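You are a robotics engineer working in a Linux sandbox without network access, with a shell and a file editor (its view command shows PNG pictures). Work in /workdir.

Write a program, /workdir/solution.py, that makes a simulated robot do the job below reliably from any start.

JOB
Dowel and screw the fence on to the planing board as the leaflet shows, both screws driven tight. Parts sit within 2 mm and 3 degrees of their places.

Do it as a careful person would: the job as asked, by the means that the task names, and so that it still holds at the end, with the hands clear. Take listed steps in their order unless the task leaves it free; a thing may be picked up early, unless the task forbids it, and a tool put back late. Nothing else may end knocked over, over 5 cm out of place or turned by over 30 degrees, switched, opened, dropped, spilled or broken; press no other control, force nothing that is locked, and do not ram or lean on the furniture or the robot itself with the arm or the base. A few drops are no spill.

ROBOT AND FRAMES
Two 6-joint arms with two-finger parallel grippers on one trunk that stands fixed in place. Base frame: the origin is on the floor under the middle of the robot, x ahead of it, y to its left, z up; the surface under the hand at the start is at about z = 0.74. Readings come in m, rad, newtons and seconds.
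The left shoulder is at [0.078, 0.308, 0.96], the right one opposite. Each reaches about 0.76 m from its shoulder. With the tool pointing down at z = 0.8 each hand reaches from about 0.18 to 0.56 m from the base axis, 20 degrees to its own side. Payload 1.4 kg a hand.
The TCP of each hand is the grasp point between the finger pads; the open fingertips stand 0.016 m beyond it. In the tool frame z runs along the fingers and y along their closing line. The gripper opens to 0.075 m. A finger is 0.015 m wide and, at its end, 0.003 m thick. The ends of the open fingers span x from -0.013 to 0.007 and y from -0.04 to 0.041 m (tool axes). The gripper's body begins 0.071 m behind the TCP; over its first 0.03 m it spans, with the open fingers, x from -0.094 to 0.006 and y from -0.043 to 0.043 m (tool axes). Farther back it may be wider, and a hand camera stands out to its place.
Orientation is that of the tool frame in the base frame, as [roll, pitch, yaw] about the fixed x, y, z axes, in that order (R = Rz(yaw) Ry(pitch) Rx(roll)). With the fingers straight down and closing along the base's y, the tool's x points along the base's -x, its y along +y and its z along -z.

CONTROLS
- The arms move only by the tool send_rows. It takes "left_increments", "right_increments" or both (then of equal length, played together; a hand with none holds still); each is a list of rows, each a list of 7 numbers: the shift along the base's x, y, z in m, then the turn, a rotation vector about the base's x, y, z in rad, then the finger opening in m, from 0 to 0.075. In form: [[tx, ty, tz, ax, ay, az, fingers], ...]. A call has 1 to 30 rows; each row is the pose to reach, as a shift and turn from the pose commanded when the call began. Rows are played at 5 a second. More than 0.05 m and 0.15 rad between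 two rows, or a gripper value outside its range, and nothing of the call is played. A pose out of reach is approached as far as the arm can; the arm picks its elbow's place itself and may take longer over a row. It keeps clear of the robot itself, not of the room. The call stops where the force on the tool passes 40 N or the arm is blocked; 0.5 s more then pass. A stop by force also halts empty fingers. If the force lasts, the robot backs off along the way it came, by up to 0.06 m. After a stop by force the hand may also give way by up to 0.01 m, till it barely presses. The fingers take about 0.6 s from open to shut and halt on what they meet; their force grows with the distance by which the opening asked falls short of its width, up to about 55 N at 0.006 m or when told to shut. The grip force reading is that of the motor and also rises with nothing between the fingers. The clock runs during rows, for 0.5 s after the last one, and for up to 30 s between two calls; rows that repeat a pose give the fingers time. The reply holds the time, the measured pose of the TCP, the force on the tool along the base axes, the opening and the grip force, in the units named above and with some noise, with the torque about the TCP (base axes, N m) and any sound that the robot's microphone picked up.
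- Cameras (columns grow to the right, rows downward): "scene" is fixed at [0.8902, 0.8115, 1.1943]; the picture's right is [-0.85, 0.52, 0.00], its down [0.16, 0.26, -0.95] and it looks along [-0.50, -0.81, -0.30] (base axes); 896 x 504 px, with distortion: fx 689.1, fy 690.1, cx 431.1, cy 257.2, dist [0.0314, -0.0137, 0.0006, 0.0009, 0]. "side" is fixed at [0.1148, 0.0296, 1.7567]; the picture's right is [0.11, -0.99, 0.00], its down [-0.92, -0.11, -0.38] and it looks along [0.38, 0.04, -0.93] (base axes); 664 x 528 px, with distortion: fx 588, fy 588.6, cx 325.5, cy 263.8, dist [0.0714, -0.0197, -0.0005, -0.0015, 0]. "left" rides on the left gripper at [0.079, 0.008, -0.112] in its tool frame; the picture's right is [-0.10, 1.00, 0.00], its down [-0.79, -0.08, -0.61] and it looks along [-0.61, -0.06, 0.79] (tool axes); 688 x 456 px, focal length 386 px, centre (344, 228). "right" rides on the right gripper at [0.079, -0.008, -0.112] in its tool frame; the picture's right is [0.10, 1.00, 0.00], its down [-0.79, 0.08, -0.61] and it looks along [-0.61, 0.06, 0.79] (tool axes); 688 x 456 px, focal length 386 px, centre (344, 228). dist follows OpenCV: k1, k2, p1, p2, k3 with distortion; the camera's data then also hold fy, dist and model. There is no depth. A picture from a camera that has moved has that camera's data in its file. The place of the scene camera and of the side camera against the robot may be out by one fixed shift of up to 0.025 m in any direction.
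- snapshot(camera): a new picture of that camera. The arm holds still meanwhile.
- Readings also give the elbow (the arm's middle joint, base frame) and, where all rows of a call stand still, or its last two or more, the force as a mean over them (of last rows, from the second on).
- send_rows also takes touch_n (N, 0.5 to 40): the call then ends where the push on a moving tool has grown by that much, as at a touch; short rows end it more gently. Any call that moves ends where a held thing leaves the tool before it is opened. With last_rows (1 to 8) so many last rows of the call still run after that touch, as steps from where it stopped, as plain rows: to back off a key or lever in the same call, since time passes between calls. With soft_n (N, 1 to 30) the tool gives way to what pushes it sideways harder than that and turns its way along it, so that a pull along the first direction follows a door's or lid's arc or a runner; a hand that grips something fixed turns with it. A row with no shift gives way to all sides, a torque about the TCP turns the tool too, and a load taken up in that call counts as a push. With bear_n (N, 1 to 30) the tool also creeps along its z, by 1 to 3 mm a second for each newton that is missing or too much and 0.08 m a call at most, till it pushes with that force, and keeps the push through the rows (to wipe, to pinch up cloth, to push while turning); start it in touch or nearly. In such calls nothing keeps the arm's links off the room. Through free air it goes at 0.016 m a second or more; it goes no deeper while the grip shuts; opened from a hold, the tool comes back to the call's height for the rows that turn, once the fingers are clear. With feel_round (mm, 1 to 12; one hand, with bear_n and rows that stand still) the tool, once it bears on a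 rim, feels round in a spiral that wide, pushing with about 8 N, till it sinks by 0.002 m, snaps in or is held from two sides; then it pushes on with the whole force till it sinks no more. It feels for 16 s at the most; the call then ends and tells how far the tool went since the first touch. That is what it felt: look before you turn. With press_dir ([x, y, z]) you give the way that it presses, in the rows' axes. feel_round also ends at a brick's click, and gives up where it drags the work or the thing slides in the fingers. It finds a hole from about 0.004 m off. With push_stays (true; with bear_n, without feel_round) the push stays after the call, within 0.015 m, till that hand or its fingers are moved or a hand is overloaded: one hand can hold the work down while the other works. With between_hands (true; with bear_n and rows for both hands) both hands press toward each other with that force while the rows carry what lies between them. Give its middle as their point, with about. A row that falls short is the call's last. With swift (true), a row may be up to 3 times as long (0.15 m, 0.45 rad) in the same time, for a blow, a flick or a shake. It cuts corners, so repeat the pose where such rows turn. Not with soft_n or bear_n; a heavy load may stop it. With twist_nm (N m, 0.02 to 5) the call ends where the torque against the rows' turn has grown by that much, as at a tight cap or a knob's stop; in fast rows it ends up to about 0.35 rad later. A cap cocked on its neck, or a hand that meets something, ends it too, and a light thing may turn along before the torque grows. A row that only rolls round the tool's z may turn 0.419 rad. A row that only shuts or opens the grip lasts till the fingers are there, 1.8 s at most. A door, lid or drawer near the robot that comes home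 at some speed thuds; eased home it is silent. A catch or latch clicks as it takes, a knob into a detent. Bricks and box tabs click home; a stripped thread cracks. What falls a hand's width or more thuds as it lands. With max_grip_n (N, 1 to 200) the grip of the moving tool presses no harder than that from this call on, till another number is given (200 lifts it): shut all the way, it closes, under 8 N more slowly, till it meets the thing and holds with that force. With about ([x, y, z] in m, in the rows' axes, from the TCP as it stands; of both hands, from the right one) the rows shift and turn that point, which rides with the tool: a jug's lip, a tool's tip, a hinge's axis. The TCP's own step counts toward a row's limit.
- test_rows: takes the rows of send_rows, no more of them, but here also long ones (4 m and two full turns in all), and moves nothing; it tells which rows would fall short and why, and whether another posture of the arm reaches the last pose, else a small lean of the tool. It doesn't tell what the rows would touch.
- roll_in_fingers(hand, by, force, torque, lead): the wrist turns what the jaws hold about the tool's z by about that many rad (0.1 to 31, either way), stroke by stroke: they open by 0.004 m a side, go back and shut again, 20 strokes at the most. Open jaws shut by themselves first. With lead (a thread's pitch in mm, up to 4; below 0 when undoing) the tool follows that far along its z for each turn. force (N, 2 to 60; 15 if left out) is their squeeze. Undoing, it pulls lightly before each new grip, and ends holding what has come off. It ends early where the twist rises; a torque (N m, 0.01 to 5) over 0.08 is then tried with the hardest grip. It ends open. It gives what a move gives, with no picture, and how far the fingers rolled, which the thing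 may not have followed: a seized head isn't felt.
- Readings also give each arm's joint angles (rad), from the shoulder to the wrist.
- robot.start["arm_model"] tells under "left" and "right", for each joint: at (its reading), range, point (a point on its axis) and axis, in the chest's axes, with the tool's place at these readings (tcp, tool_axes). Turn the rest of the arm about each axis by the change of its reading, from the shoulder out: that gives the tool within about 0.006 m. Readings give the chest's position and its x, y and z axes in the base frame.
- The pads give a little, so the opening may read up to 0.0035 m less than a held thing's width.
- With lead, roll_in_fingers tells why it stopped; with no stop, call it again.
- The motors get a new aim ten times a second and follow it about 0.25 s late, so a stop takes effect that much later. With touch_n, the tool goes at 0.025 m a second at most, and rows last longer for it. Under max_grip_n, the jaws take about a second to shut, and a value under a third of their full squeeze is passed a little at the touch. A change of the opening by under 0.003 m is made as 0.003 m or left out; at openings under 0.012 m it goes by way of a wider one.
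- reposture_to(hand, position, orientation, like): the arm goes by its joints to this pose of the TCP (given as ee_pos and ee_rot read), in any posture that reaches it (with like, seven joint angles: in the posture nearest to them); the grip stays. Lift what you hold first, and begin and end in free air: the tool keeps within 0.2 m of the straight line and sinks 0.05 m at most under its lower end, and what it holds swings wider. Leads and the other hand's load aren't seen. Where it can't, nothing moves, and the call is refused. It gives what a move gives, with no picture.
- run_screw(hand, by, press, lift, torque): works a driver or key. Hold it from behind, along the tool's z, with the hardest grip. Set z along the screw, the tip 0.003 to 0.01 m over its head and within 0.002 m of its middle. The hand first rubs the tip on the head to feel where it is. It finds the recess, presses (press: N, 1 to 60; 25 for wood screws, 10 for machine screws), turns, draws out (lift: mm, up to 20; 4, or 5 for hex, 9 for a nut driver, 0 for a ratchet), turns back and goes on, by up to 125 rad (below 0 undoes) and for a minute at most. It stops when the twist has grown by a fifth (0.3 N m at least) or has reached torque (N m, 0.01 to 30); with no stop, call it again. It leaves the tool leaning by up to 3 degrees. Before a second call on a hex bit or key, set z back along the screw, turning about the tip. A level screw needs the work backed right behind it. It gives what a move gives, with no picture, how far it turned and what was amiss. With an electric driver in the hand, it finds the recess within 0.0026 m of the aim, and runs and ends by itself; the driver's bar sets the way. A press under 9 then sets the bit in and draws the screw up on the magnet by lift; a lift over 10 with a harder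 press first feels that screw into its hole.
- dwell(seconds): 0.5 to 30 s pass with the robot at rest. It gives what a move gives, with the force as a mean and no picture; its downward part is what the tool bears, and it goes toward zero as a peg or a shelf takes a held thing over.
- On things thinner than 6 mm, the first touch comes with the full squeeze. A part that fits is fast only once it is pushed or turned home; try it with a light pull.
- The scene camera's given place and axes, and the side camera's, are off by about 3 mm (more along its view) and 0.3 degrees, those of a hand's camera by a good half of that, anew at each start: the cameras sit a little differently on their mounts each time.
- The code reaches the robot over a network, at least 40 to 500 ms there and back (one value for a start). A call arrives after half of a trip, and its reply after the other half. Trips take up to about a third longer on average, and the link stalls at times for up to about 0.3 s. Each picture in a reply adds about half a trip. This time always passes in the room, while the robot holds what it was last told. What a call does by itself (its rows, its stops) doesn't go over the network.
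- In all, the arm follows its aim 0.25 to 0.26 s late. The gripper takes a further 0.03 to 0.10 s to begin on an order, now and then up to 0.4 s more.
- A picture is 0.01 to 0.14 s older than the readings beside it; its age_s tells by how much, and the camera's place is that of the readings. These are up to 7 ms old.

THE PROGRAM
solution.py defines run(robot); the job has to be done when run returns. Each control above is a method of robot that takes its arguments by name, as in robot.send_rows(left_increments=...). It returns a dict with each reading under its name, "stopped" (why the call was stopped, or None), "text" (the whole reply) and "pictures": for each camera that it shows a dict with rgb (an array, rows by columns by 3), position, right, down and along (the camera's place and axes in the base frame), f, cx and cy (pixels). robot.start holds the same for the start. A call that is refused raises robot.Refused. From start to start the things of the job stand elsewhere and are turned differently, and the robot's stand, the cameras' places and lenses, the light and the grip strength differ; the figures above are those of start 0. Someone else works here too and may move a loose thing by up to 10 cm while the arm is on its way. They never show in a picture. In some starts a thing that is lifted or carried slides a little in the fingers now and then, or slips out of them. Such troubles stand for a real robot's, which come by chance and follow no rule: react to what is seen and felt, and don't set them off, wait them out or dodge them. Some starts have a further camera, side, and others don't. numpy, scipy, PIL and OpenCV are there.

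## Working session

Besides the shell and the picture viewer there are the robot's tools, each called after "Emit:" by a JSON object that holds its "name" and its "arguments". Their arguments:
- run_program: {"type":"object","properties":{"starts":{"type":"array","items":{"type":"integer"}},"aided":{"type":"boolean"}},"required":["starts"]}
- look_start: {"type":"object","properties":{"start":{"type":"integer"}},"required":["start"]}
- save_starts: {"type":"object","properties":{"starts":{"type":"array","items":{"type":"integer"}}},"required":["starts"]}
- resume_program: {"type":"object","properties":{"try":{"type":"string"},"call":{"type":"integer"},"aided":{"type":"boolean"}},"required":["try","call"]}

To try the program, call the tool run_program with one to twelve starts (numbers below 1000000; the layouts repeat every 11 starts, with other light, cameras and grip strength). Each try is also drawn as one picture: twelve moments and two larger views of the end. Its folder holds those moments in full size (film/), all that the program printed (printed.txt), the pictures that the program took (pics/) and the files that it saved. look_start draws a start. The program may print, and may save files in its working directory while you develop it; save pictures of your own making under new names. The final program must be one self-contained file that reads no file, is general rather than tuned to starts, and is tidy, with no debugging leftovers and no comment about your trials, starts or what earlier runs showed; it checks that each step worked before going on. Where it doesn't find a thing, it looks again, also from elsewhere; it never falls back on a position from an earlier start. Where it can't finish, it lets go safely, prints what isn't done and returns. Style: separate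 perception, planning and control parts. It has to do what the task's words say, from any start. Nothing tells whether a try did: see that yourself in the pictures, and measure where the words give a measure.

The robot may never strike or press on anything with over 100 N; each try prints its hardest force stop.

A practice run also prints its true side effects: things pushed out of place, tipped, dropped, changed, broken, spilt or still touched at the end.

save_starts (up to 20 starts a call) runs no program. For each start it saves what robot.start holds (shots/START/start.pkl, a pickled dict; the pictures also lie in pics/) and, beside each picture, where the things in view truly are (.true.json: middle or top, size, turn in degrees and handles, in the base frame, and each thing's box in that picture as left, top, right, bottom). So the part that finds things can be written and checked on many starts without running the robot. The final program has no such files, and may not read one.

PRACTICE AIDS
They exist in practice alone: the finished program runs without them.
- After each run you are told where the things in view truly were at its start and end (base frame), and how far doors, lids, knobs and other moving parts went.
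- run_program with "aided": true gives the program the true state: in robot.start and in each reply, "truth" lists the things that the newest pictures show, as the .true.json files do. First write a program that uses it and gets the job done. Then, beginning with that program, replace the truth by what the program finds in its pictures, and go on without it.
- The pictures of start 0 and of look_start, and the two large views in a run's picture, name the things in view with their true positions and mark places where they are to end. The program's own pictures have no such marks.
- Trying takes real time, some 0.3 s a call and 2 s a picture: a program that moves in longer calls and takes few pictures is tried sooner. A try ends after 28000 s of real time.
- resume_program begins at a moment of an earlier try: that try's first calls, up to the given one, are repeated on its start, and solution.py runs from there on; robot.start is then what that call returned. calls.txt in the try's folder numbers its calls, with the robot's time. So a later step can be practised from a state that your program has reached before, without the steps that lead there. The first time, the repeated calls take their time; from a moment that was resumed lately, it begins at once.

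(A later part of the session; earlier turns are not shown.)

Emit:
{"name": "run_program", "arguments": {"starts": [47,48,49,50,51,52,53,54,55,56,57], "aided": true}}

```text
start 47: the program ran to its end; ended at 960 s after 639 calls; force stops 5, the hardest at 44 N; side effects: none; picture: runs/056_start47/film.png
truly, at the start (base frame, m): rebated birch bed middle [0.495, -0.13, 0.752], turned 88.0 degrees; walnut fence middle [0.678, 0.076, 0.751], turned -175.0 degrees; wooden dowel middle [0.681, -0.075, 0.744], turned 74.0 degrees; wooden dowel middle [0.544, 0.108, 0.744], turned -156.0 degrees; wood screw middle [0.465, 0.071, 0.763], turned 10.0 degrees; wood screw middle [0.494, 0.076, 0.763], turned 10.0 degrees; walnut peg middle [0.455, 0.321, 0.765], turned 90.0 degrees; walnut peg middle [0.455, 0.289, 0.765], turned 90.0 degrees; walnut peg middle [0.455, 0.257, 0.765], turned 90.0 degrees; peg block middle [0.455, 0.273, 0.751], turned -90.0 degrees; screw stand middle [0.45, 0.068, 0.756], turned 10.0 degrees; electric cross screwdriver middle [0.617, -0.371, 0.899], turned 0.0 degrees; walnut peg middle [0.455, 0.225, 0.765], turned 90.0 degrees; way bar (green end pushed in: it drives in; red: o middle [0.617, -0.376, 0.848], slid to 0.005 (shut -0.005, open 0.005); electric cross screwdriver shaft middle [0.617, -0.37, 0.795], turned to 0.0 degrees (shut 0.0, open 360.0); tool block middle [0.66, -0.37, 0.775], turned 0.0 degrees
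truly, at the end (base frame, m): rebated birch bed middle [0.494, -0.129, 0.752], turned 88.0 degrees; walnut fence middle [0.516, -0.215, 0.775], turned 178.0 degrees; wooden dowel middle [0.569, -0.216, 0.763], turned -170.0 degrees; wooden dowel middle [0.463, -0.213, 0.763], turned 137.0 degrees; wood screw middle [0.496, -0.214, 0.768], turned 39.0 degrees; wood screw middle [0.536, -0.215, 0.768], turned 8.0 degrees; walnut peg middle [0.455, 0.321, 0.765], turned 90.0 degrees; walnut peg middle [0.455, 0.289, 0.765], turned 90.0 degrees; walnut peg middle [0.455, 0.257, 0.765], turned 90.0 degrees; peg block middle [0.455, 0.273, 0.751], turned -90.0 degrees; walnut peg middle [0.455, 0.225, 0.765], turned 90.0 degrees; electric cross screwdriver middle [0.616, -0.37, 0.899], turned 1.0 degrees; way bar (green end pushed in: it drives in; red: o middle [0.617, -0.375, 0.848], slid to 0.005 (shut -0.005, open 0.005); electric cross screwdriver shaft middle [0.617, -0.37, 0.795], turned to -5122.7 degrees (shut 0.0, open 360.0); tenoned rail middle [0.635, 0.297, 0.756], turned -91.0 degrees; screw stand middle [0.447, 0.064, 0.756], turned 8.0 degrees
truly, parts that move: way bar (green end pushed in: it drives in; red: o slides from -5 (shut) to 5 (open) mm: 5 at the start, 5 to 5 on the way, 5 at the end; electric cross screwdriver shaft turns from 0 (shut) to 360 (open) degrees: 0 at the start, -5122.8 to 0 on the way, -5122.7 at the end
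The fence is dowelled and screwed on.

start 48: the program ran to its end; ended at 978 s after 602 calls; force stops 6, the hardest at 49 N; side effects: none; picture: runs/056_start48/film.png
truly, at the start (base frame, m): rebated birch bed middle [0.466, -0.182, 0.752], turned 94.0 degrees; walnut fence middle [0.623, 0.063, 0.751], turned -22.0 degrees; wooden dowel middle [0.333, -0.022, 0.744], turned -166.0 degrees; wooden dowel middle [0.66, -0.018, 0.744], turned 33.0 degrees; wood screw middle [0.446, 0.055, 0.763], turned -27.0 degrees; wood screw middle [0.473, 0.042, 0.763], turned -27.0 degrees; electric cross screwdriver middle [0.567, -0.371, 0.899], turned 0.0 degrees; way bar (green end pushed in: it drives in; red: o middle [0.567, -0.376, 0.848], slid to 0.005 (shut -0.005, open 0.005); walnut peg middle [0.405, 0.321, 0.765], turned 90.0 degrees; electric cross screwdriver shaft middle [0.567, -0.37, 0.795], turned to 0.0 degrees (shut 0.0, open 360.0); walnut peg middle [0.405, 0.289, 0.765], turned 90.0 degrees; walnut peg middle [0.405, 0.257, 0.765], turned 90.0 degrees; peg block middle [0.405, 0.273, 0.751], turned -90.0 degrees; walnut peg middle [0.405, 0.225, 0.765], turned 90.0 degrees; cross screwdriver middle [0.651, -0.37, 0.841], turned 0.0 degrees; tool block middle [0.61, -0.37, 0.775], turned 0.0 degrees
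truly, at the end (base frame, m): rebated birch bed middle [0.465, -0.18, 0.752], turned 93.0 degrees; walnut fence middle [0.495, -0.263, 0.775], turned 3.0 degrees; wooden dowel middle [0.443, -0.266, 0.763], turned 81.0 degrees; wooden dowel middle [0.548, -0.26, 0.763], turned 121.0 degrees; wood screw middle [0.476, -0.264, 0.768], turned -116.0 degrees; wood screw middle [0.515, -0.262, 0.768], turned 58.0 degrees; walnut peg middle [0.405, 0.321, 0.765], turned 90.0 degrees; walnut peg middle [0.405, 0.289, 0.765], turned 90.0 degrees; walnut peg middle [0.405, 0.257, 0.765], turned 90.0 degrees; electric cross screwdriver middle [0.57, -0.367, 0.899], turned 0.0 degrees; peg block middle [0.405, 0.273, 0.751], turned -90.0 degrees; walnut peg middle [0.405, 0.225, 0.765], turned 90.0 degrees; way bar (green end pushed in: it drives in; red: o middle [0.569, -0.374, 0.849], slid to 0.005 (shut -0.005, open 0.005); electric cross screwdriver shaft middle [0.568, -0.37, 0.795], turned to -5207.0 degrees (shut 0.0, open 360.0); cross screwdriver middle [0.653, -0.37, 0.841], turned 0.0 degrees; tenoned rail middle [0.585, 0.297, 0.756], turned -91.0 degrees
truly, parts that move: way bar (green end pushed in: it drives in; red: o slides from -5 (shut) to 5 (open) mm: 5 at the start, 5 to 5 on the way, 5 at the end; electric cross screwdriver shaft turns from 0 (shut) to 360 (open) degrees: 0 at the start, -5207.2 to 0.2 on the way, -5207 at the end
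The fence is dowelled and screwed on.

start 49: the program ran to its end; ended at 1005 s after 620 calls; force stops 6, the hardest at 46 N; side effects: none; picture: runs/056_start49/film.png
truly, at the start (base frame, m): rebated birch bed middle [0.433, -0.188, 0.752], turned 91.0 degrees; walnut fence middle [0.661, 0.059, 0.751], turned -10.0 degrees; wooden dowel middle [0.575, -0.013, 0.744], turned 151.0 degrees; wooden dowel middle [0.646, 0.117, 0.744], turned 131.0 degrees; wood screw middle [0.483, 0.035, 0.763], turned 3.0 degrees; wood screw middle [0.513, 0.036, 0.763], turned 3.0 degrees; walnut peg middle [0.405, 0.321, 0.765], turned 90.0 degrees; walnut peg middle [0.405, 0.289, 0.765], turned 90.0 degrees; walnut peg middle [0.405, 0.257, 0.765], turned 90.0 degrees; peg block middle [0.405, 0.273, 0.751], turned -90.0 degrees; electric cross screwdriver middle [0.567, -0.371, 0.899], turned 0.0 degrees; walnut peg middle [0.405, 0.225, 0.765], turned 90.0 degrees; way bar (green end pushed in: it drives in; red: o middle [0.567, -0.376, 0.848], slid to 0.005 (shut -0.005, open 0.005); electric cross screwdriver shaft middle [0.567, -0.37, 0.795], turned to 0.0 degrees (shut 0.0, open 360.0); tool block middle [0.61, -0.37, 0.775], turned 0.0 degrees; cross screwdriver middle [0.651, -0.37, 0.841], turned 0.0 degrees
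truly, at the end (base frame, m): rebated birch bed middle [0.433, -0.189, 0.752], turned 91.0 degrees; walnut fence middle [0.46, -0.274, 0.775], turned 1.0 degrees; wooden dowel middle [0.407, -0.275, 0.763], turned -60.0 degrees; wooden dowel middle [0.513, -0.273, 0.763], turned 76.0 degrees; wood screw middle [0.44, -0.274, 0.768], turned -30.0 degrees; wood screw middle [0.48, -0.273, 0.768], turned -104.0 degrees; walnut peg middle [0.405, 0.321, 0.765], turned 90.0 degrees; walnut peg middle [0.405, 0.289, 0.765], turned 90.0 degrees; walnut peg middle [0.405, 0.257, 0.765], turned 90.0 degrees; electric cross screwdriver middle [0.565, -0.371, 0.899], turned 1.0 degrees; peg block middle [0.405, 0.273, 0.751], turned -90.0 degrees; walnut peg middle [0.405, 0.225, 0.765], turned 90.0 degrees; way bar (green end pushed in: it drives in; red: o middle [0.566, -0.375, 0.848], slid to 0.005 (shut -0.005, open 0.005); electric cross screwdriver shaft middle [0.567, -0.37, 0.795], turned to -5313.6 degrees (shut 0.0, open 360.0); cross screwdriver middle [0.651, -0.37, 0.841], turned 0.0 degrees; tool block middle [0.61, -0.37, 0.775], turned 0.0 degrees
truly, parts that move: way bar (green end pushed in: it drives in; red: o slides from -5 (shut) to 5 (open) mm: 5 at the start, 5 to 5 on the way, 5 at the end; electric cross screwdriver shaft turns from 0 (shut) to 360 (open) degrees: 0 at the start, -5313.6 to 0 on the way, -5313.6 at the end
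The fence is dowelled and screwed on.

start 50: the program ran to its end; ended at 975 s after 678 calls; force stops 6, the hardest at 50 N; side effects: none; picture: runs/056_start50/film.png
truly, at the start (base frame, m): rebated birch bed middle [0.45, 0.013, 0.752], turned 84.0 degrees; walnut fence middle [0.648, 0.022, 0.751], turned -89.0 degrees; wooden dowel middle [0.591, 0.223, 0.744], turned 53.0 degrees; wooden dowel middle [0.599, 0.06, 0.744], turned -106.0 degrees; wood screw middle [0.457, 0.198, 0.763], turned 5.0 degrees; wood screw middle [0.487, 0.2, 0.763], turned 5.0 degrees; screw stand middle [0.442, 0.196, 0.756], turned 5.0 degrees; walnut peg middle [0.405, 0.375, 0.765], turned 90.0 degrees; walnut peg middle [0.405, 0.407, 0.765], turned 90.0 degrees; walnut peg middle [0.405, 0.439, 0.765], turned 90.0 degrees; peg block middle [0.405, 0.423, 0.751], turned -90.0 degrees; slotted stile middle [0.525, 0.31, 0.756], turned 1.0 degrees; walnut peg middle [0.405, 0.471, 0.765], turned 90.0 degrees; electric cross screwdriver middle [0.567, -0.221, 0.899], turned 0.0 degrees; tenoned rail middle [0.585, 0.378, 0.756], turned -89.0 degrees; way bar (green end pushed in: it drives in; red: o middle [0.567, -0.225, 0.848], slid to 0.005 (shut -0.005, open 0.005)
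truly, at the end (base frame, m): rebated birch bed middle [0.45, 0.013, 0.752], turned 84.0 degrees; walnut fence middle [0.465, -0.074, 0.775], turned -6.0 degrees; wooden dowel middle [0.412, -0.068, 0.763], turned -165.0 degrees; wooden dowel middle [0.518, -0.08, 0.763], turned 177.0 degrees; wood screw middle [0.445, -0.072, 0.768], turned -2.0 degrees; wood screw middle [0.485, -0.076, 0.768], turned -41.0 degrees; walnut peg middle [0.405, 0.375, 0.765], turned 90.0 degrees; walnut peg middle [0.405, 0.407, 0.765], turned 90.0 degrees; walnut peg middle [0.405, 0.439, 0.765], turned 90.0 degrees; walnut peg middle [0.405, 0.471, 0.765], turned 90.0 degrees; peg block middle [0.405, 0.423, 0.751], turned -90.0 degrees; electric cross screwdriver middle [0.566, -0.221, 0.899], turned 1.0 degrees; screw stand middle [0.44, 0.194, 0.756], turned 3.0 degrees; slotted stile middle [0.525, 0.31, 0.756], turned 1.0 degrees; way bar (green end pushed in: it drives in; red: o middle [0.566, -0.226, 0.848], slid to 0.005 (shut -0.005, open 0.005); electric cross screwdriver shaft middle [0.567, -0.22, 0.795], turned to -5368.1 degrees (shut 0.0, open 360.0)
truly, parts that move: way bar (green end pushed in: it drives in; red: o slides from -5 (shut) to 5 (open) mm: 5 at the start, 5 to 5 on the way, 5 at the end; electric cross screwdriver shaft turns from 0 (shut) to 360 (open) degrees: 0 at the start, -5368.1 to 0.3 on the way, -5368.1 at the end
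Trouble: the right arm's move was cut short (stopped in row 7 (right hand): the arm was blocked; the commanded pose is now the measured one).
The fence is dowelled and screwed on.

start 51: the program ran to its end; ended at 980 s after 730 calls; force stops 6, the hardest at 43 N; side effects: none; picture: runs/056_start51/film.png
truly, at the start (base frame, m): rebated birch bed middle [0.49, -0.086, 0.752], turned 94.0 degrees; walnut fence middle [0.657, 0.101, 0.751], turned 6.0 degrees; wooden dowel middle [0.501, 0.151, 0.744], turned 77.0 degrees; wooden dowel middle [0.645, -0.072, 0.744], turned 63.0 degrees; wood screw middle [0.501, 0.085, 0.763], turned 2.0 degrees; wood screw middle [0.531, 0.086, 0.763], turned 2.0 degrees; screw stand middle [0.486, 0.084, 0.756], turned 2.0 degrees; walnut peg middle [0.455, 0.275, 0.765], turned 90.0 degrees; walnut peg middle [0.455, 0.307, 0.765], turned 90.0 degrees; peg block middle [0.455, 0.323, 0.751], turned -90.0 degrees; walnut peg middle [0.455, 0.339, 0.765], turned 90.0 degrees; slotted stile middle [0.575, 0.21, 0.756], turned 1.0 degrees; walnut peg middle [0.455, 0.371, 0.765], turned 90.0 degrees; electric cross screwdriver middle [0.617, -0.321, 0.899], turned 0.0 degrees; way bar (green end pushed in: it drives in; red: o middle [0.617, -0.326, 0.848], slid to 0.005 (shut -0.005, open 0.005); electric cross screwdriver shaft middle [0.617, -0.32, 0.795], turned to 0.0 degrees (shut 0.0, open 360.0)
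truly, at the end (base frame, m): rebated birch bed middle [0.498, -0.087, 0.752], turned 97.0 degrees; walnut fence middle [0.533, -0.168, 0.775], turned 7.0 degrees; wooden dowel middle [0.481, -0.175, 0.763], turned 151.0 degrees; wooden dowel middle [0.586, -0.162, 0.763], turned 157.0 degrees; wood screw middle [0.513, -0.171, 0.768], turned 0.0 degrees; wood screw middle [0.553, -0.166, 0.768], turned -22.0 degrees; walnut peg middle [0.455, 0.371, 0.765], turned 90.0 degrees; walnut peg middle [0.455, 0.339, 0.765], turned 90.0 degrees; walnut peg middle [0.455, 0.307, 0.765], turned 90.0 degrees; peg block middle [0.455, 0.323, 0.751], turned -90.0 degrees; walnut peg middle [0.455, 0.275, 0.765], turned 90.0 degrees; electric cross screwdriver middle [0.62, -0.319, 0.899], turned 0.0 degrees; way bar (green end pushed in: it drives in; red: o middle [0.619, -0.324, 0.848], slid to 0.005 (shut -0.005, open 0.005); electric cross screwdriver shaft middle [0.618, -0.32, 0.795], turned to -5967.1 degrees (shut 0.0, open 360.0); slotted stile middle [0.575, 0.21, 0.756], turned 1.0 degrees; tenoned rail middle [0.635, 0.347, 0.756], turned -91.0 degrees
truly, parts that move: way bar (green end pushed in: it drives in; red: o slides from -5 (shut) to 5 (open) mm: 5 at the start, 5 to 5 on the way, 5 at the end; electric cross screwdriver shaft turns from 0 (shut) to 360 (open) degrees: 0 at the start, -5967.1 to 0.1 on the way, -5967.1 at the end
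Trouble: the right arm's move was cut short (out of reach).
Trouble: the right arm's move was cut short (out of reach).
The fence is dowelled and screwed on.

start 52: the program ran to its end; ended at 1008 s after 612 calls; force stops 8, the hardest at 50 N; side effects: none; picture: runs/056_start52/film.png
truly, at the start (base frame, m): rebated birch bed middle [0.46, -0.131, 0.752], turned 89.0 degrees; walnut fence middle [0.635, 0.087, 0.751], turned 180.0 degrees; wooden dowel middle [0.496, 0.128, 0.744], turned 168.0 degrees; wooden dowel middle [0.673, 0.026, 0.744], turned -153.0 degrees; wood screw middle [0.473, 0.036, 0.763], turned 2.0 degrees; wood screw middle [0.503, 0.037, 0.763], turned 2.0 degrees; screw stand middle [0.458, 0.035, 0.756], turned 2.0 degrees; electric cross screwdriver middle [0.567, -0.321, 0.899], turned 0.0 degrees; way bar (green end pushed in: it drives in; red: o middle [0.567, -0.326, 0.848], slid to 0.005 (shut -0.005, open 0.005); walnut peg middle [0.405, 0.275, 0.765], turned 90.0 degrees; walnut peg middle [0.405, 0.307, 0.765], turned 90.0 degrees; electric cross screwdriver shaft middle [0.567, -0.32, 0.795], turned to 0.0 degrees (shut 0.0, open 360.0); walnut peg middle [0.405, 0.339, 0.765], turned 90.0 degrees; peg block middle [0.405, 0.323, 0.751], turned -90.0 degrees; slotted stile middle [0.525, 0.21, 0.756], turned 1.0 degrees; walnut peg middle [0.405, 0.371, 0.765], turned 90.0 degrees
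truly, at the end (base frame, m): rebated birch bed middle [0.459, -0.129, 0.752], turned 89.0 degrees; walnut fence middle [0.482, -0.215, 0.775], turned 179.0 degrees; wooden dowel middle [0.429, -0.214, 0.764], turned 90.0 degrees; wooden dowel middle [0.535, -0.216, 0.763], turned 119.0 degrees; wood screw middle [0.462, -0.215, 0.768], turned -60.0 degrees; wood screw middle [0.502, -0.216, 0.768], turned -105.0 degrees; electric cross screwdriver middle [0.565, -0.319, 0.899], turned 1.0 degrees; way bar (green end pushed in: it drives in; red: o middle [0.566, -0.324, 0.848], slid to 0.005 (shut -0.005, open 0.005); electric cross screwdriver shaft middle [0.567, -0.319, 0.795], turned to -5688.9 degrees (shut 0.0, open 360.0); slotted stile middle [0.525, 0.21, 0.756], turned 1.0 degrees; cross screwdriver middle [0.651, -0.32, 0.841], turned 0.0 degrees; tool block middle [0.61, -0.32, 0.775], turned 0.0 degrees; tenoned rail middle [0.585, 0.278, 0.756], turned -89.0 degrees; screw stand middle [0.453, 0.035, 0.756], turned 3.0 degrees
truly, parts that move: way bar (green end pushed in: it drives in; red: o slides from -5 (shut) to 5 (open) mm: 5 at the start, 5 to 5 on the way, 5 at the end; electric cross screwdriver shaft turns from 0 (shut) to 360 (open) degrees: 0 at the start, -5689.3 to 0.3 on the way, -5688.9 at the end
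The fence is dowelled and screwed on.

start 53: the program ran to its end; ended at 1039 s after 691 calls; force stops 5, the hardest at 52 N; side effects: none; picture: runs/056_start53/film.png
truly, at the start (base frame, m): rebated birch bed middle [0.443, -0.07, 0.752], turned 85.0 degrees; walnut fence middle [0.773, 0.116, 0.751], turned -38.0 degrees; wooden dowel middle [0.624, -0.034, 0.744], turned 15.0 degrees; wooden dowel middle [0.558, 0.175, 0.744], turned -10.0 degrees; wood screw middle [0.481, 0.126, 0.763], turned 8.0 degrees; wood screw middle [0.511, 0.131, 0.763], turned 8.0 degrees; walnut peg middle [0.405, 0.421, 0.765], turned 90.0 degrees; walnut peg middle [0.405, 0.389, 0.765], turned 90.0 degrees; walnut peg middle [0.405, 0.357, 0.765], turned 90.0 degrees; peg block middle [0.405, 0.373, 0.751], turned -90.0 degrees; walnut peg middle [0.405, 0.325, 0.765], turned 90.0 degrees; electric cross screwdriver middle [0.567, -0.271, 0.899], turned 0.0 degrees; way bar (green end pushed in: it drives in; red: o middle [0.567, -0.276, 0.848], slid to 0.005 (shut -0.005, open 0.005); electric cross screwdriver shaft middle [0.567, -0.27, 0.795], turned to 0.0 degrees (shut 0.0, open 360.0); tenoned rail middle [0.585, 0.397, 0.756], turned -91.0 degrees; slotted stile middle [0.525, 0.26, 0.756], turned 1.0 degrees
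truly, at the end (base frame, m): rebated birch bed middle [0.442, -0.068, 0.752], turned 85.0 degrees; walnut fence middle [0.459, -0.155, 0.775], turned -5.0 degrees; wooden dowel middle [0.512, -0.16, 0.763], turned -97.0 degrees; wooden dowel middle [0.406, -0.15, 0.763], turned 141.0 degrees; wood screw middle [0.439, -0.153, 0.768], turned -29.0 degrees; wood screw middle [0.479, -0.157, 0.768], turned 2.0 degrees; walnut peg middle [0.405, 0.389, 0.765], turned 90.0 degrees; walnut peg middle [0.405, 0.357, 0.765], turned 90.0 degrees; walnut peg middle [0.405, 0.421, 0.765], turned 90.0 degrees; walnut peg middle [0.405, 0.325, 0.765], turned 90.0 degrees; peg block middle [0.405, 0.373, 0.751], turned -90.0 degrees; electric cross screwdriver middle [0.566, -0.268, 0.899], turned 1.0 degrees; way bar (green end pushed in: it drives in; red: o middle [0.567, -0.274, 0.849], slid to 0.005 (shut -0.005, open 0.005); electric cross screwdriver shaft middle [0.567, -0.27, 0.795], turned to -5224.5 degrees (shut 0.0, open 360.0); slotted stile middle [0.525, 0.26, 0.756], turned 1.0 degrees; tenoned rail middle [0.585, 0.397, 0.756], turned -91.0 degrees
truly, parts that move: way bar (green end pushed in: it drives in; red: o slides from -5 (shut) to 5 (open) mm: 5 at the start, 5 to 5 on the way, 5 at the end; electric cross screwdriver shaft turns from 0 (shut) to 360 (open) degrees: 0 at the start, -5225.1 to 0.1 on the way, -5224.5 at the end
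Trouble: the grip missed.
Trouble: the grip missed.
Trouble: the grip missed.
The fence is dowelled and screwed on.

start 54: the program ran to its end; ended at 988 s after 694 calls; force stops 5, the hardest at 46 N; side effects: none; picture: runs/056_start54/film.png
truly, at the start (base frame, m): rebated birch bed middle [0.461, -0.191, 0.752], turned 79.0 degrees; walnut fence middle [0.579, 0.031, 0.751], turned 169.0 degrees; wooden dowel middle [0.607, -0.219, 0.744], turned -20.0 degrees; wooden dowel middle [0.719, -0.066, 0.744], turned 171.0 degrees; wood screw middle [0.441, 0.018, 0.763], turned 1.0 degrees; wood screw middle [0.471, 0.019, 0.763], turned 1.0 degrees; electric cross screwdriver middle [0.567, -0.421, 0.899], turned 0.0 degrees; walnut peg middle [0.405, 0.271, 0.765], turned 90.0 degrees; way bar (green end pushed in: it drives in; red: o middle [0.567, -0.426, 0.848], slid to 0.005 (shut -0.005, open 0.005); walnut peg middle [0.405, 0.239, 0.765], turned 90.0 degrees; electric cross screwdriver shaft middle [0.567, -0.42, 0.795], turned to 0.0 degrees (shut 0.0, open 360.0); walnut peg middle [0.405, 0.207, 0.765], turned 90.0 degrees; peg block middle [0.405, 0.223, 0.751], turned -90.0 degrees; walnut peg middle [0.405, 0.175, 0.765], turned 90.0 degrees; cross screwdriver middle [0.651, -0.42, 0.841], turned 0.0 degrees; tool block middle [0.61, -0.42, 0.775], turned 0.0 degrees
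truly, at the end (base frame, m): rebated birch bed middle [0.461, -0.19, 0.752], turned 79.0 degrees; walnut fence middle [0.47, -0.278, 0.775], turned 169.0 degrees; wooden dowel middle [0.418, -0.268, 0.764], turned 144.0 degrees; wooden dowel middle [0.522, -0.288, 0.763], turned 75.0 degrees; wood screw middle [0.45, -0.274, 0.768], turned 34.0 degrees; wood screw middle [0.489, -0.282, 0.768], turned 50.0 degrees; walnut peg middle [0.405, 0.271, 0.765], turned 90.0 degrees; electric cross screwdriver middle [0.566, -0.421, 0.899], turned 1.0 degrees; walnut peg middle [0.405, 0.239, 0.765], turned 90.0 degrees; way bar (green end pushed in: it drives in; red: o middle [0.567, -0.426, 0.848], slid to 0.005 (shut -0.005, open 0.005); walnut peg middle [0.405, 0.207, 0.765], turned 90.0 degrees; peg block middle [0.405, 0.223, 0.751], turned -90.0 degrees; electric cross screwdriver shaft middle [0.567, -0.42, 0.795], turned to -5160.8 degrees (shut 0.0, open 360.0); walnut peg middle [0.405, 0.175, 0.765], turned 90.0 degrees; cross screwdriver middle [0.651, -0.42, 0.841], turned 0.0 degrees; tool block middle [0.61, -0.42, 0.775], turned 0.0 degrees
truly, parts that move: way bar (green end pushed in: it drives in; red: o slides from -5 (shut) to 5 (open) mm: 5 at the start, 5 to 5 on the way, 5 at the end; electric cross screwdriver shaft turns from 0 (shut) to 360 (open) degrees: 0 at the start, -5160.9 to 0.1 on the way, -5160.8 at the end
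Trouble: the dowel is no longer where it was.
Trouble: the dowel is no longer where it was.
Trouble: the dowel lies badly.
The fence is dowelled and screwed on.

start 55: the program ran to its end; ended at 879 s after 612 calls; force stops 5, the hardest at 42 N; side effects: none; picture: runs/056_start55/film.png
truly, at the start (base frame, m): rebated birch bed middle [0.449, -0.182, 0.752], turned 95.0 degrees; walnut fence middle [0.638, 0.02, 0.751], turned -179.0 degrees; wooden dowel middle [0.609, -0.084, 0.744], turned 139.0 degrees; wooden dowel middle [0.605, 0.083, 0.744], turned 42.0 degrees; wood screw middle [0.443, 0.083, 0.763], turned 11.0 degrees; wood screw middle [0.473, 0.088, 0.763], turned 11.0 degrees; walnut peg middle [0.405, 0.321, 0.765], turned 90.0 degrees; walnut peg middle [0.405, 0.289, 0.765], turned 90.0 degrees; walnut peg middle [0.405, 0.257, 0.765], turned 90.0 degrees; peg block middle [0.405, 0.273, 0.751], turned -90.0 degrees; electric cross screwdriver middle [0.567, -0.371, 0.899], turned 0.0 degrees; walnut peg middle [0.405, 0.225, 0.765], turned 90.0 degrees; way bar (green end pushed in: it drives in; red: o middle [0.567, -0.376, 0.848], slid to 0.005 (shut -0.005, open 0.005); electric cross screwdriver shaft middle [0.567, -0.37, 0.795], turned to 0.0 degrees (shut 0.0, open 360.0); cross screwdriver middle [0.651, -0.37, 0.841], turned 0.0 degrees; screw stand middle [0.429, 0.079, 0.756], turned 11.0 degrees
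truly, at the end (base frame, m): rebated birch bed middle [0.448, -0.18, 0.752], turned 95.0 degrees; walnut fence middle [0.48, -0.263, 0.775], turned -175.0 degrees; wooden dowel middle [0.533, -0.258, 0.763], turned 139.0 degrees; wooden dowel middle [0.427, -0.267, 0.763], turned 119.0 degrees; wood screw middle [0.46, -0.264, 0.768], turned -15.0 degrees; wood screw middle [0.5, -0.261, 0.768], turned -18.0 degrees; walnut peg middle [0.405, 0.321, 0.765], turned 90.0 degrees; walnut peg middle [0.405, 0.289, 0.765], turned 90.0 degrees; walnut peg middle [0.405, 0.257, 0.765], turned 90.0 degrees; peg block middle [0.405, 0.273, 0.751], turned -90.0 degrees; electric cross screwdriver middle [0.566, -0.369, 0.899], turned 0.0 degrees; walnut peg middle [0.405, 0.225, 0.765], turned 90.0 degrees; way bar (green end pushed in: it drives in; red: o middle [0.566, -0.374, 0.848], slid to 0.005 (shut -0.005, open 0.005); electric cross screwdriver shaft middle [0.567, -0.37, 0.795], turned to -5413.7 degrees (shut 0.0, open 360.0); tenoned rail middle [0.585, 0.297, 0.756], turned -91.0 degrees; cross screwdriver middle [0.651, -0.37, 0.841], turned 0.0 degrees
truly, parts that move: way bar (green end pushed in: it drives in; red: o slides from -5 (shut) to 5 (open) mm: 5 at the start, 5 to 5 on the way, 5 at the end; electric cross screwdriver shaft turns from 0 (shut) to 360 (open) degrees: 0 at the start, -5413.8 to 0 on the way, -5413.7 at the end
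The fence is dowelled and screwed on.

start 56: the program ran to its end; ended at 984 s after 600 calls; force stops 7, the hardest at 49 N; side effects: none; picture: runs/056_start56/film.png
truly, at the start (base frame, m): rebated birch bed middle [0.47, -0.165, 0.752], turned 90.0 degrees; walnut fence middle [0.652, 0.048, 0.751], turned 56.0 degrees; wooden dowel middle [0.593, -0.059, 0.744], turned -145.0 degrees; wooden dowel middle [0.509, -0.008, 0.744], turned 62.0 degrees; wood screw middle [0.503, 0.072, 0.763], turned -13.0 degrees; wood screw middle [0.532, 0.065, 0.763], turned -13.0 degrees; walnut peg middle [0.405, 0.321, 0.765], turned 90.0 degrees; walnut peg middle [0.405, 0.289, 0.765], turned 90.0 degrees; walnut peg middle [0.405, 0.257, 0.765], turned 90.0 degrees; peg block middle [0.405, 0.273, 0.751], turned -90.0 degrees; electric cross screwdriver middle [0.567, -0.371, 0.899], turned 0.0 degrees; walnut peg middle [0.405, 0.225, 0.765], turned 90.0 degrees; way bar (green end pushed in: it drives in; red: o middle [0.567, -0.376, 0.848], slid to 0.005 (shut -0.005, open 0.005); electric cross screwdriver shaft middle [0.567, -0.37, 0.795], turned to 0.0 degrees (shut 0.0, open 360.0); tool block middle [0.61, -0.37, 0.775], turned 0.0 degrees; cross screwdriver middle [0.651, -0.37, 0.841], turned 0.0 degrees
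truly, at the end (base frame, m): rebated birch bed middle [0.47, -0.164, 0.752], turned 90.0 degrees; walnut fence middle [0.496, -0.249, 0.775], turned 0.0 degrees; wooden dowel middle [0.549, -0.249, 0.763], turned -68.0 degrees; wooden dowel middle [0.443, -0.25, 0.764], turned 119.0 degrees; wood screw middle [0.476, -0.249, 0.768], turned -91.0 degrees; wood screw middle [0.516, -0.249, 0.768], turned -34.0 degrees; walnut peg middle [0.405, 0.321, 0.765], turned 90.0 degrees; walnut peg middle [0.405, 0.289, 0.765], turned 90.0 degrees; walnut peg middle [0.405, 0.257, 0.765], turned 90.0 degrees; electric cross screwdriver middle [0.566, -0.371, 0.899], turned 1.0 degrees; peg block middle [0.405, 0.273, 0.751], turned -90.0 degrees; walnut peg middle [0.405, 0.225, 0.765], turned 90.0 degrees; way bar (green end pushed in: it drives in; red: o middle [0.567, -0.376, 0.848], slid to 0.005 (shut -0.005, open 0.005); electric cross screwdriver shaft middle [0.567, -0.371, 0.795], turned to -5336.8 degrees (shut 0.0, open 360.0); cross screwdriver middle [0.653, -0.37, 0.841], turned 0.0 degrees; tenoned rail middle [0.585, 0.297, 0.756], turned -91.0 degrees
truly, parts that move: way bar (green end pushed in: it drives in; red: o slides from -5 (shut) to 5 (open) mm: 5 at the start, 5 to 5 on the way, 5 at the end; electric cross screwdriver shaft turns from 0 (shut) to 360 (open) degrees: 0 at the start, -5337.2 to 0 on the way, -5336.8 at the end
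The fence is dowelled and screwed on.

start 57: the program ran to its end; ended at 501 s after 321 calls; force stops 1, the hardest at 40 N; side effects: none; picture: runs/056_start57/film.png
truly, at the start (base frame, m): rebated birch bed middle [0.498, -0.112, 0.752], turned 92.0 degrees; walnut fence middle [0.658, -0.045, 0.751], turned -97.0 degrees; wooden dowel middle [0.386, 0.113, 0.744], turned -49.0 degrees; wooden dowel middle [0.625, 0.141, 0.744], turned 142.0 degrees; wood screw middle [0.504, 0.104, 0.763], turned 8.0 degrees; wood screw middle [0.533, 0.108, 0.763], turned 8.0 degrees; electric cross screwdriver middle [0.617, -0.321, 0.899], turned 0.0 degrees; walnut peg middle [0.455, 0.371, 0.765], turned 90.0 degrees; walnut peg middle [0.455, 0.339, 0.765], turned 90.0 degrees; way bar (green end pushed in: it drives in; red: o middle [0.617, -0.326, 0.848], slid to 0.005 (shut -0.005, open 0.005); walnut peg middle [0.455, 0.307, 0.765], turned 90.0 degrees; peg block middle [0.455, 0.323, 0.751], turned -90.0 degrees; electric cross screwdriver shaft middle [0.617, -0.32, 0.795], turned to 0.0 degrees (shut 0.0, open 360.0); walnut peg middle [0.455, 0.275, 0.765], turned 90.0 degrees; screw stand middle [0.489, 0.102, 0.756], turned 8.0 degrees; tool block middle [0.66, -0.32, 0.775], turned 0.0 degrees
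truly, at the end (base frame, m): rebated birch bed middle [0.498, -0.112, 0.752], turned 92.0 degrees; walnut fence middle [0.73, -0.083, 0.751], turned -75.0 degrees; wooden dowel middle [0.473, -0.198, 0.763], turned 138.0 degrees; wooden dowel middle [0.579, -0.194, 0.763], turned 144.0 degrees; wood screw middle [0.504, 0.104, 0.763], turned 8.0 degrees; wood screw middle [0.533, 0.108, 0.763], turned 8.0 degrees; walnut peg middle [0.455, 0.371, 0.765], turned 90.0 degrees; walnut peg middle [0.455, 0.339, 0.765], turned 90.0 degrees; walnut peg middle [0.455, 0.307, 0.765], turned 90.0 degrees; peg block middle [0.455, 0.323, 0.751], turned -90.0 degrees; walnut peg middle [0.455, 0.275, 0.765], turned 90.0 degrees; electric cross screwdriver middle [0.617, -0.321, 0.899], turned 0.0 degrees; way bar (green end pushed in: it drives in; red: o middle [0.617, -0.326, 0.848], slid to 0.005 (shut -0.005, open 0.005); electric cross screwdriver shaft middle [0.617, -0.32, 0.795], turned to 0.0 degrees (shut 0.0, open 360.0); slotted stile middle [0.575, 0.21, 0.756], turned 1.0 degrees; screw stand middle [0.489, 0.102, 0.756], turned 8.0 degrees
truly, parts that move: way bar (green end pushed in: it drives in; red: o slides from -5 (shut) to 5 (open) mm: 5 at the start, 5 to 5 on the way, 5 at the end; electric cross screwdriver shaft turns from 0 (shut) to 360 (open) degrees: 0 at the start, 0 to 0 on the way, 0 at the end
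Trouble: the fence can't be taken.
Trouble: the fence can't be taken.
Trouble: the fence can't be taken.
Trouble: the fence can't be taken.
Trouble: the fence can't be taken.
Not done: the fence, screw 1, screw 2.
```

```bash
cd /workdir && for k in 50 51 53 54 57; do echo "== $k"; grep -a -B3 -e TROUBLE runs/056_start$k/notes.txt | grep -v " bed [0-9]" | cut -c1-230; done
```

```text
== 50
10 TROUBLE the right arm's move was cut short (stopped in row 7 (right hand): the arm was blocked; the commanded pose is now the measured one) play:1743 < follow:1769 < look_at:1931 < look:1944 < _first_survey:1960
== 51
576 aim [-5.7  0.5]
622 heard click
626 driven 1 1.5 [ 0.2 -0.9 -2.1 -1.5 -1.4 -1.1 -1.  -0.5 -0.1]
628 TROUBLE the right arm's move was cut short (out of reach) play:1743 < line:1778 < lift:1862 < _drive:2652 < fit:2434
--
691 driven 1 1.5 [ 0.4  0.4  0.3 -0.1 -0.  -0.1]
693 CHECKPOINT screw2
693 clock 929.1 []
695 TROUBLE the right arm's move was cut short (out of reach) play:1743 < follow:1769 < _travel:1913 < move:1907 < _carry:2488
== 53
129 dowel [627.4 -39.8 744. ] right cost 2.1
131 seen [6.4 3.2 0. ] -3.76
136 take right height 4.0 width 0.0
139 TROUBLE the grip missed take:2043 < _fetch:2180 < _staged:2152 < fit:2138 < persist:2697
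149 dowel [627.3 -36.6 744. ] right cost 2.1
151 seen [ 5.8 -2.   0. ] -0.76
156 take right height 4.2 width 0.0
159 TROUBLE the grip missed take:2043 < _fetch:2180 < _staged:2152 < fit:2138 < persist:2697
169 dowel [625.1 -35.5 744. ] right cost 2.1
171 seen [ 4.2 -1.7  0. ] 1.74
176 take right height 4.7 width 0.0
179 TROUBLE the grip missed take:2043 < _fetch:2180 < _staged:2152 < fit:2138 < persist:2697
== 54
145 CHECKPOINT dowel1
145 clock 204.8 []
145 dowel [714.2 -82.9 744. ] right cost 5.29
147 TROUBLE the dowel is no longer where it was sight_dowel:1182 < _fetch:2177 < _staged:2152 < fit:2138 < persist:2697
157 dowel [721.  -72.2 744. ] right cost 2.54
159 TROUBLE the dowel is no longer where it was sight_dowel:1182 < _fetch:2177 < _staged:2152 < fit:2138 < persist:2697
--
184 put 2.7
190 match 0.71 [0.71, 0.06, 0.34] 0.17
190 on bed [-6.  21.5 28. ] 90.0
190 TROUBLE the dowel lies badly _take_upright:2188 < fit:2138 < persist:2697
== 57
262 fence cost 26.78 [26.3 28.8]
280 nudged [5.3 0.7] -84.99 -70.99 -75.16
280 fence cost 25.6 [28.5]
280 TROUBLE the fence can't be taken _take:2301 < _fetch:2337 < fit:2283 < persist:2697
290 fence cost 25.52 [28.5]
290 TROUBLE the fence can't be taken _take:2301 < _fetch:2337 < fit:2283 < persist:2697
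300 fence cost 25.61 [28.6]
300 TROUBLE the fence can't be taken _take:2301 < _fetch:2337 < fit:2283 < persist:2697
310 fence cost 25.58 [28.5]
310 TROUBLE the fence can't be taken _take:2301 < _fetch:2337 < fit:2283 < persist:2697
320 fence cost 25.67 [28.6]
320 TROUBLE the fence can't be taken _take:2301 < _fetch:2337 < fit:2283 < persist:2697
```

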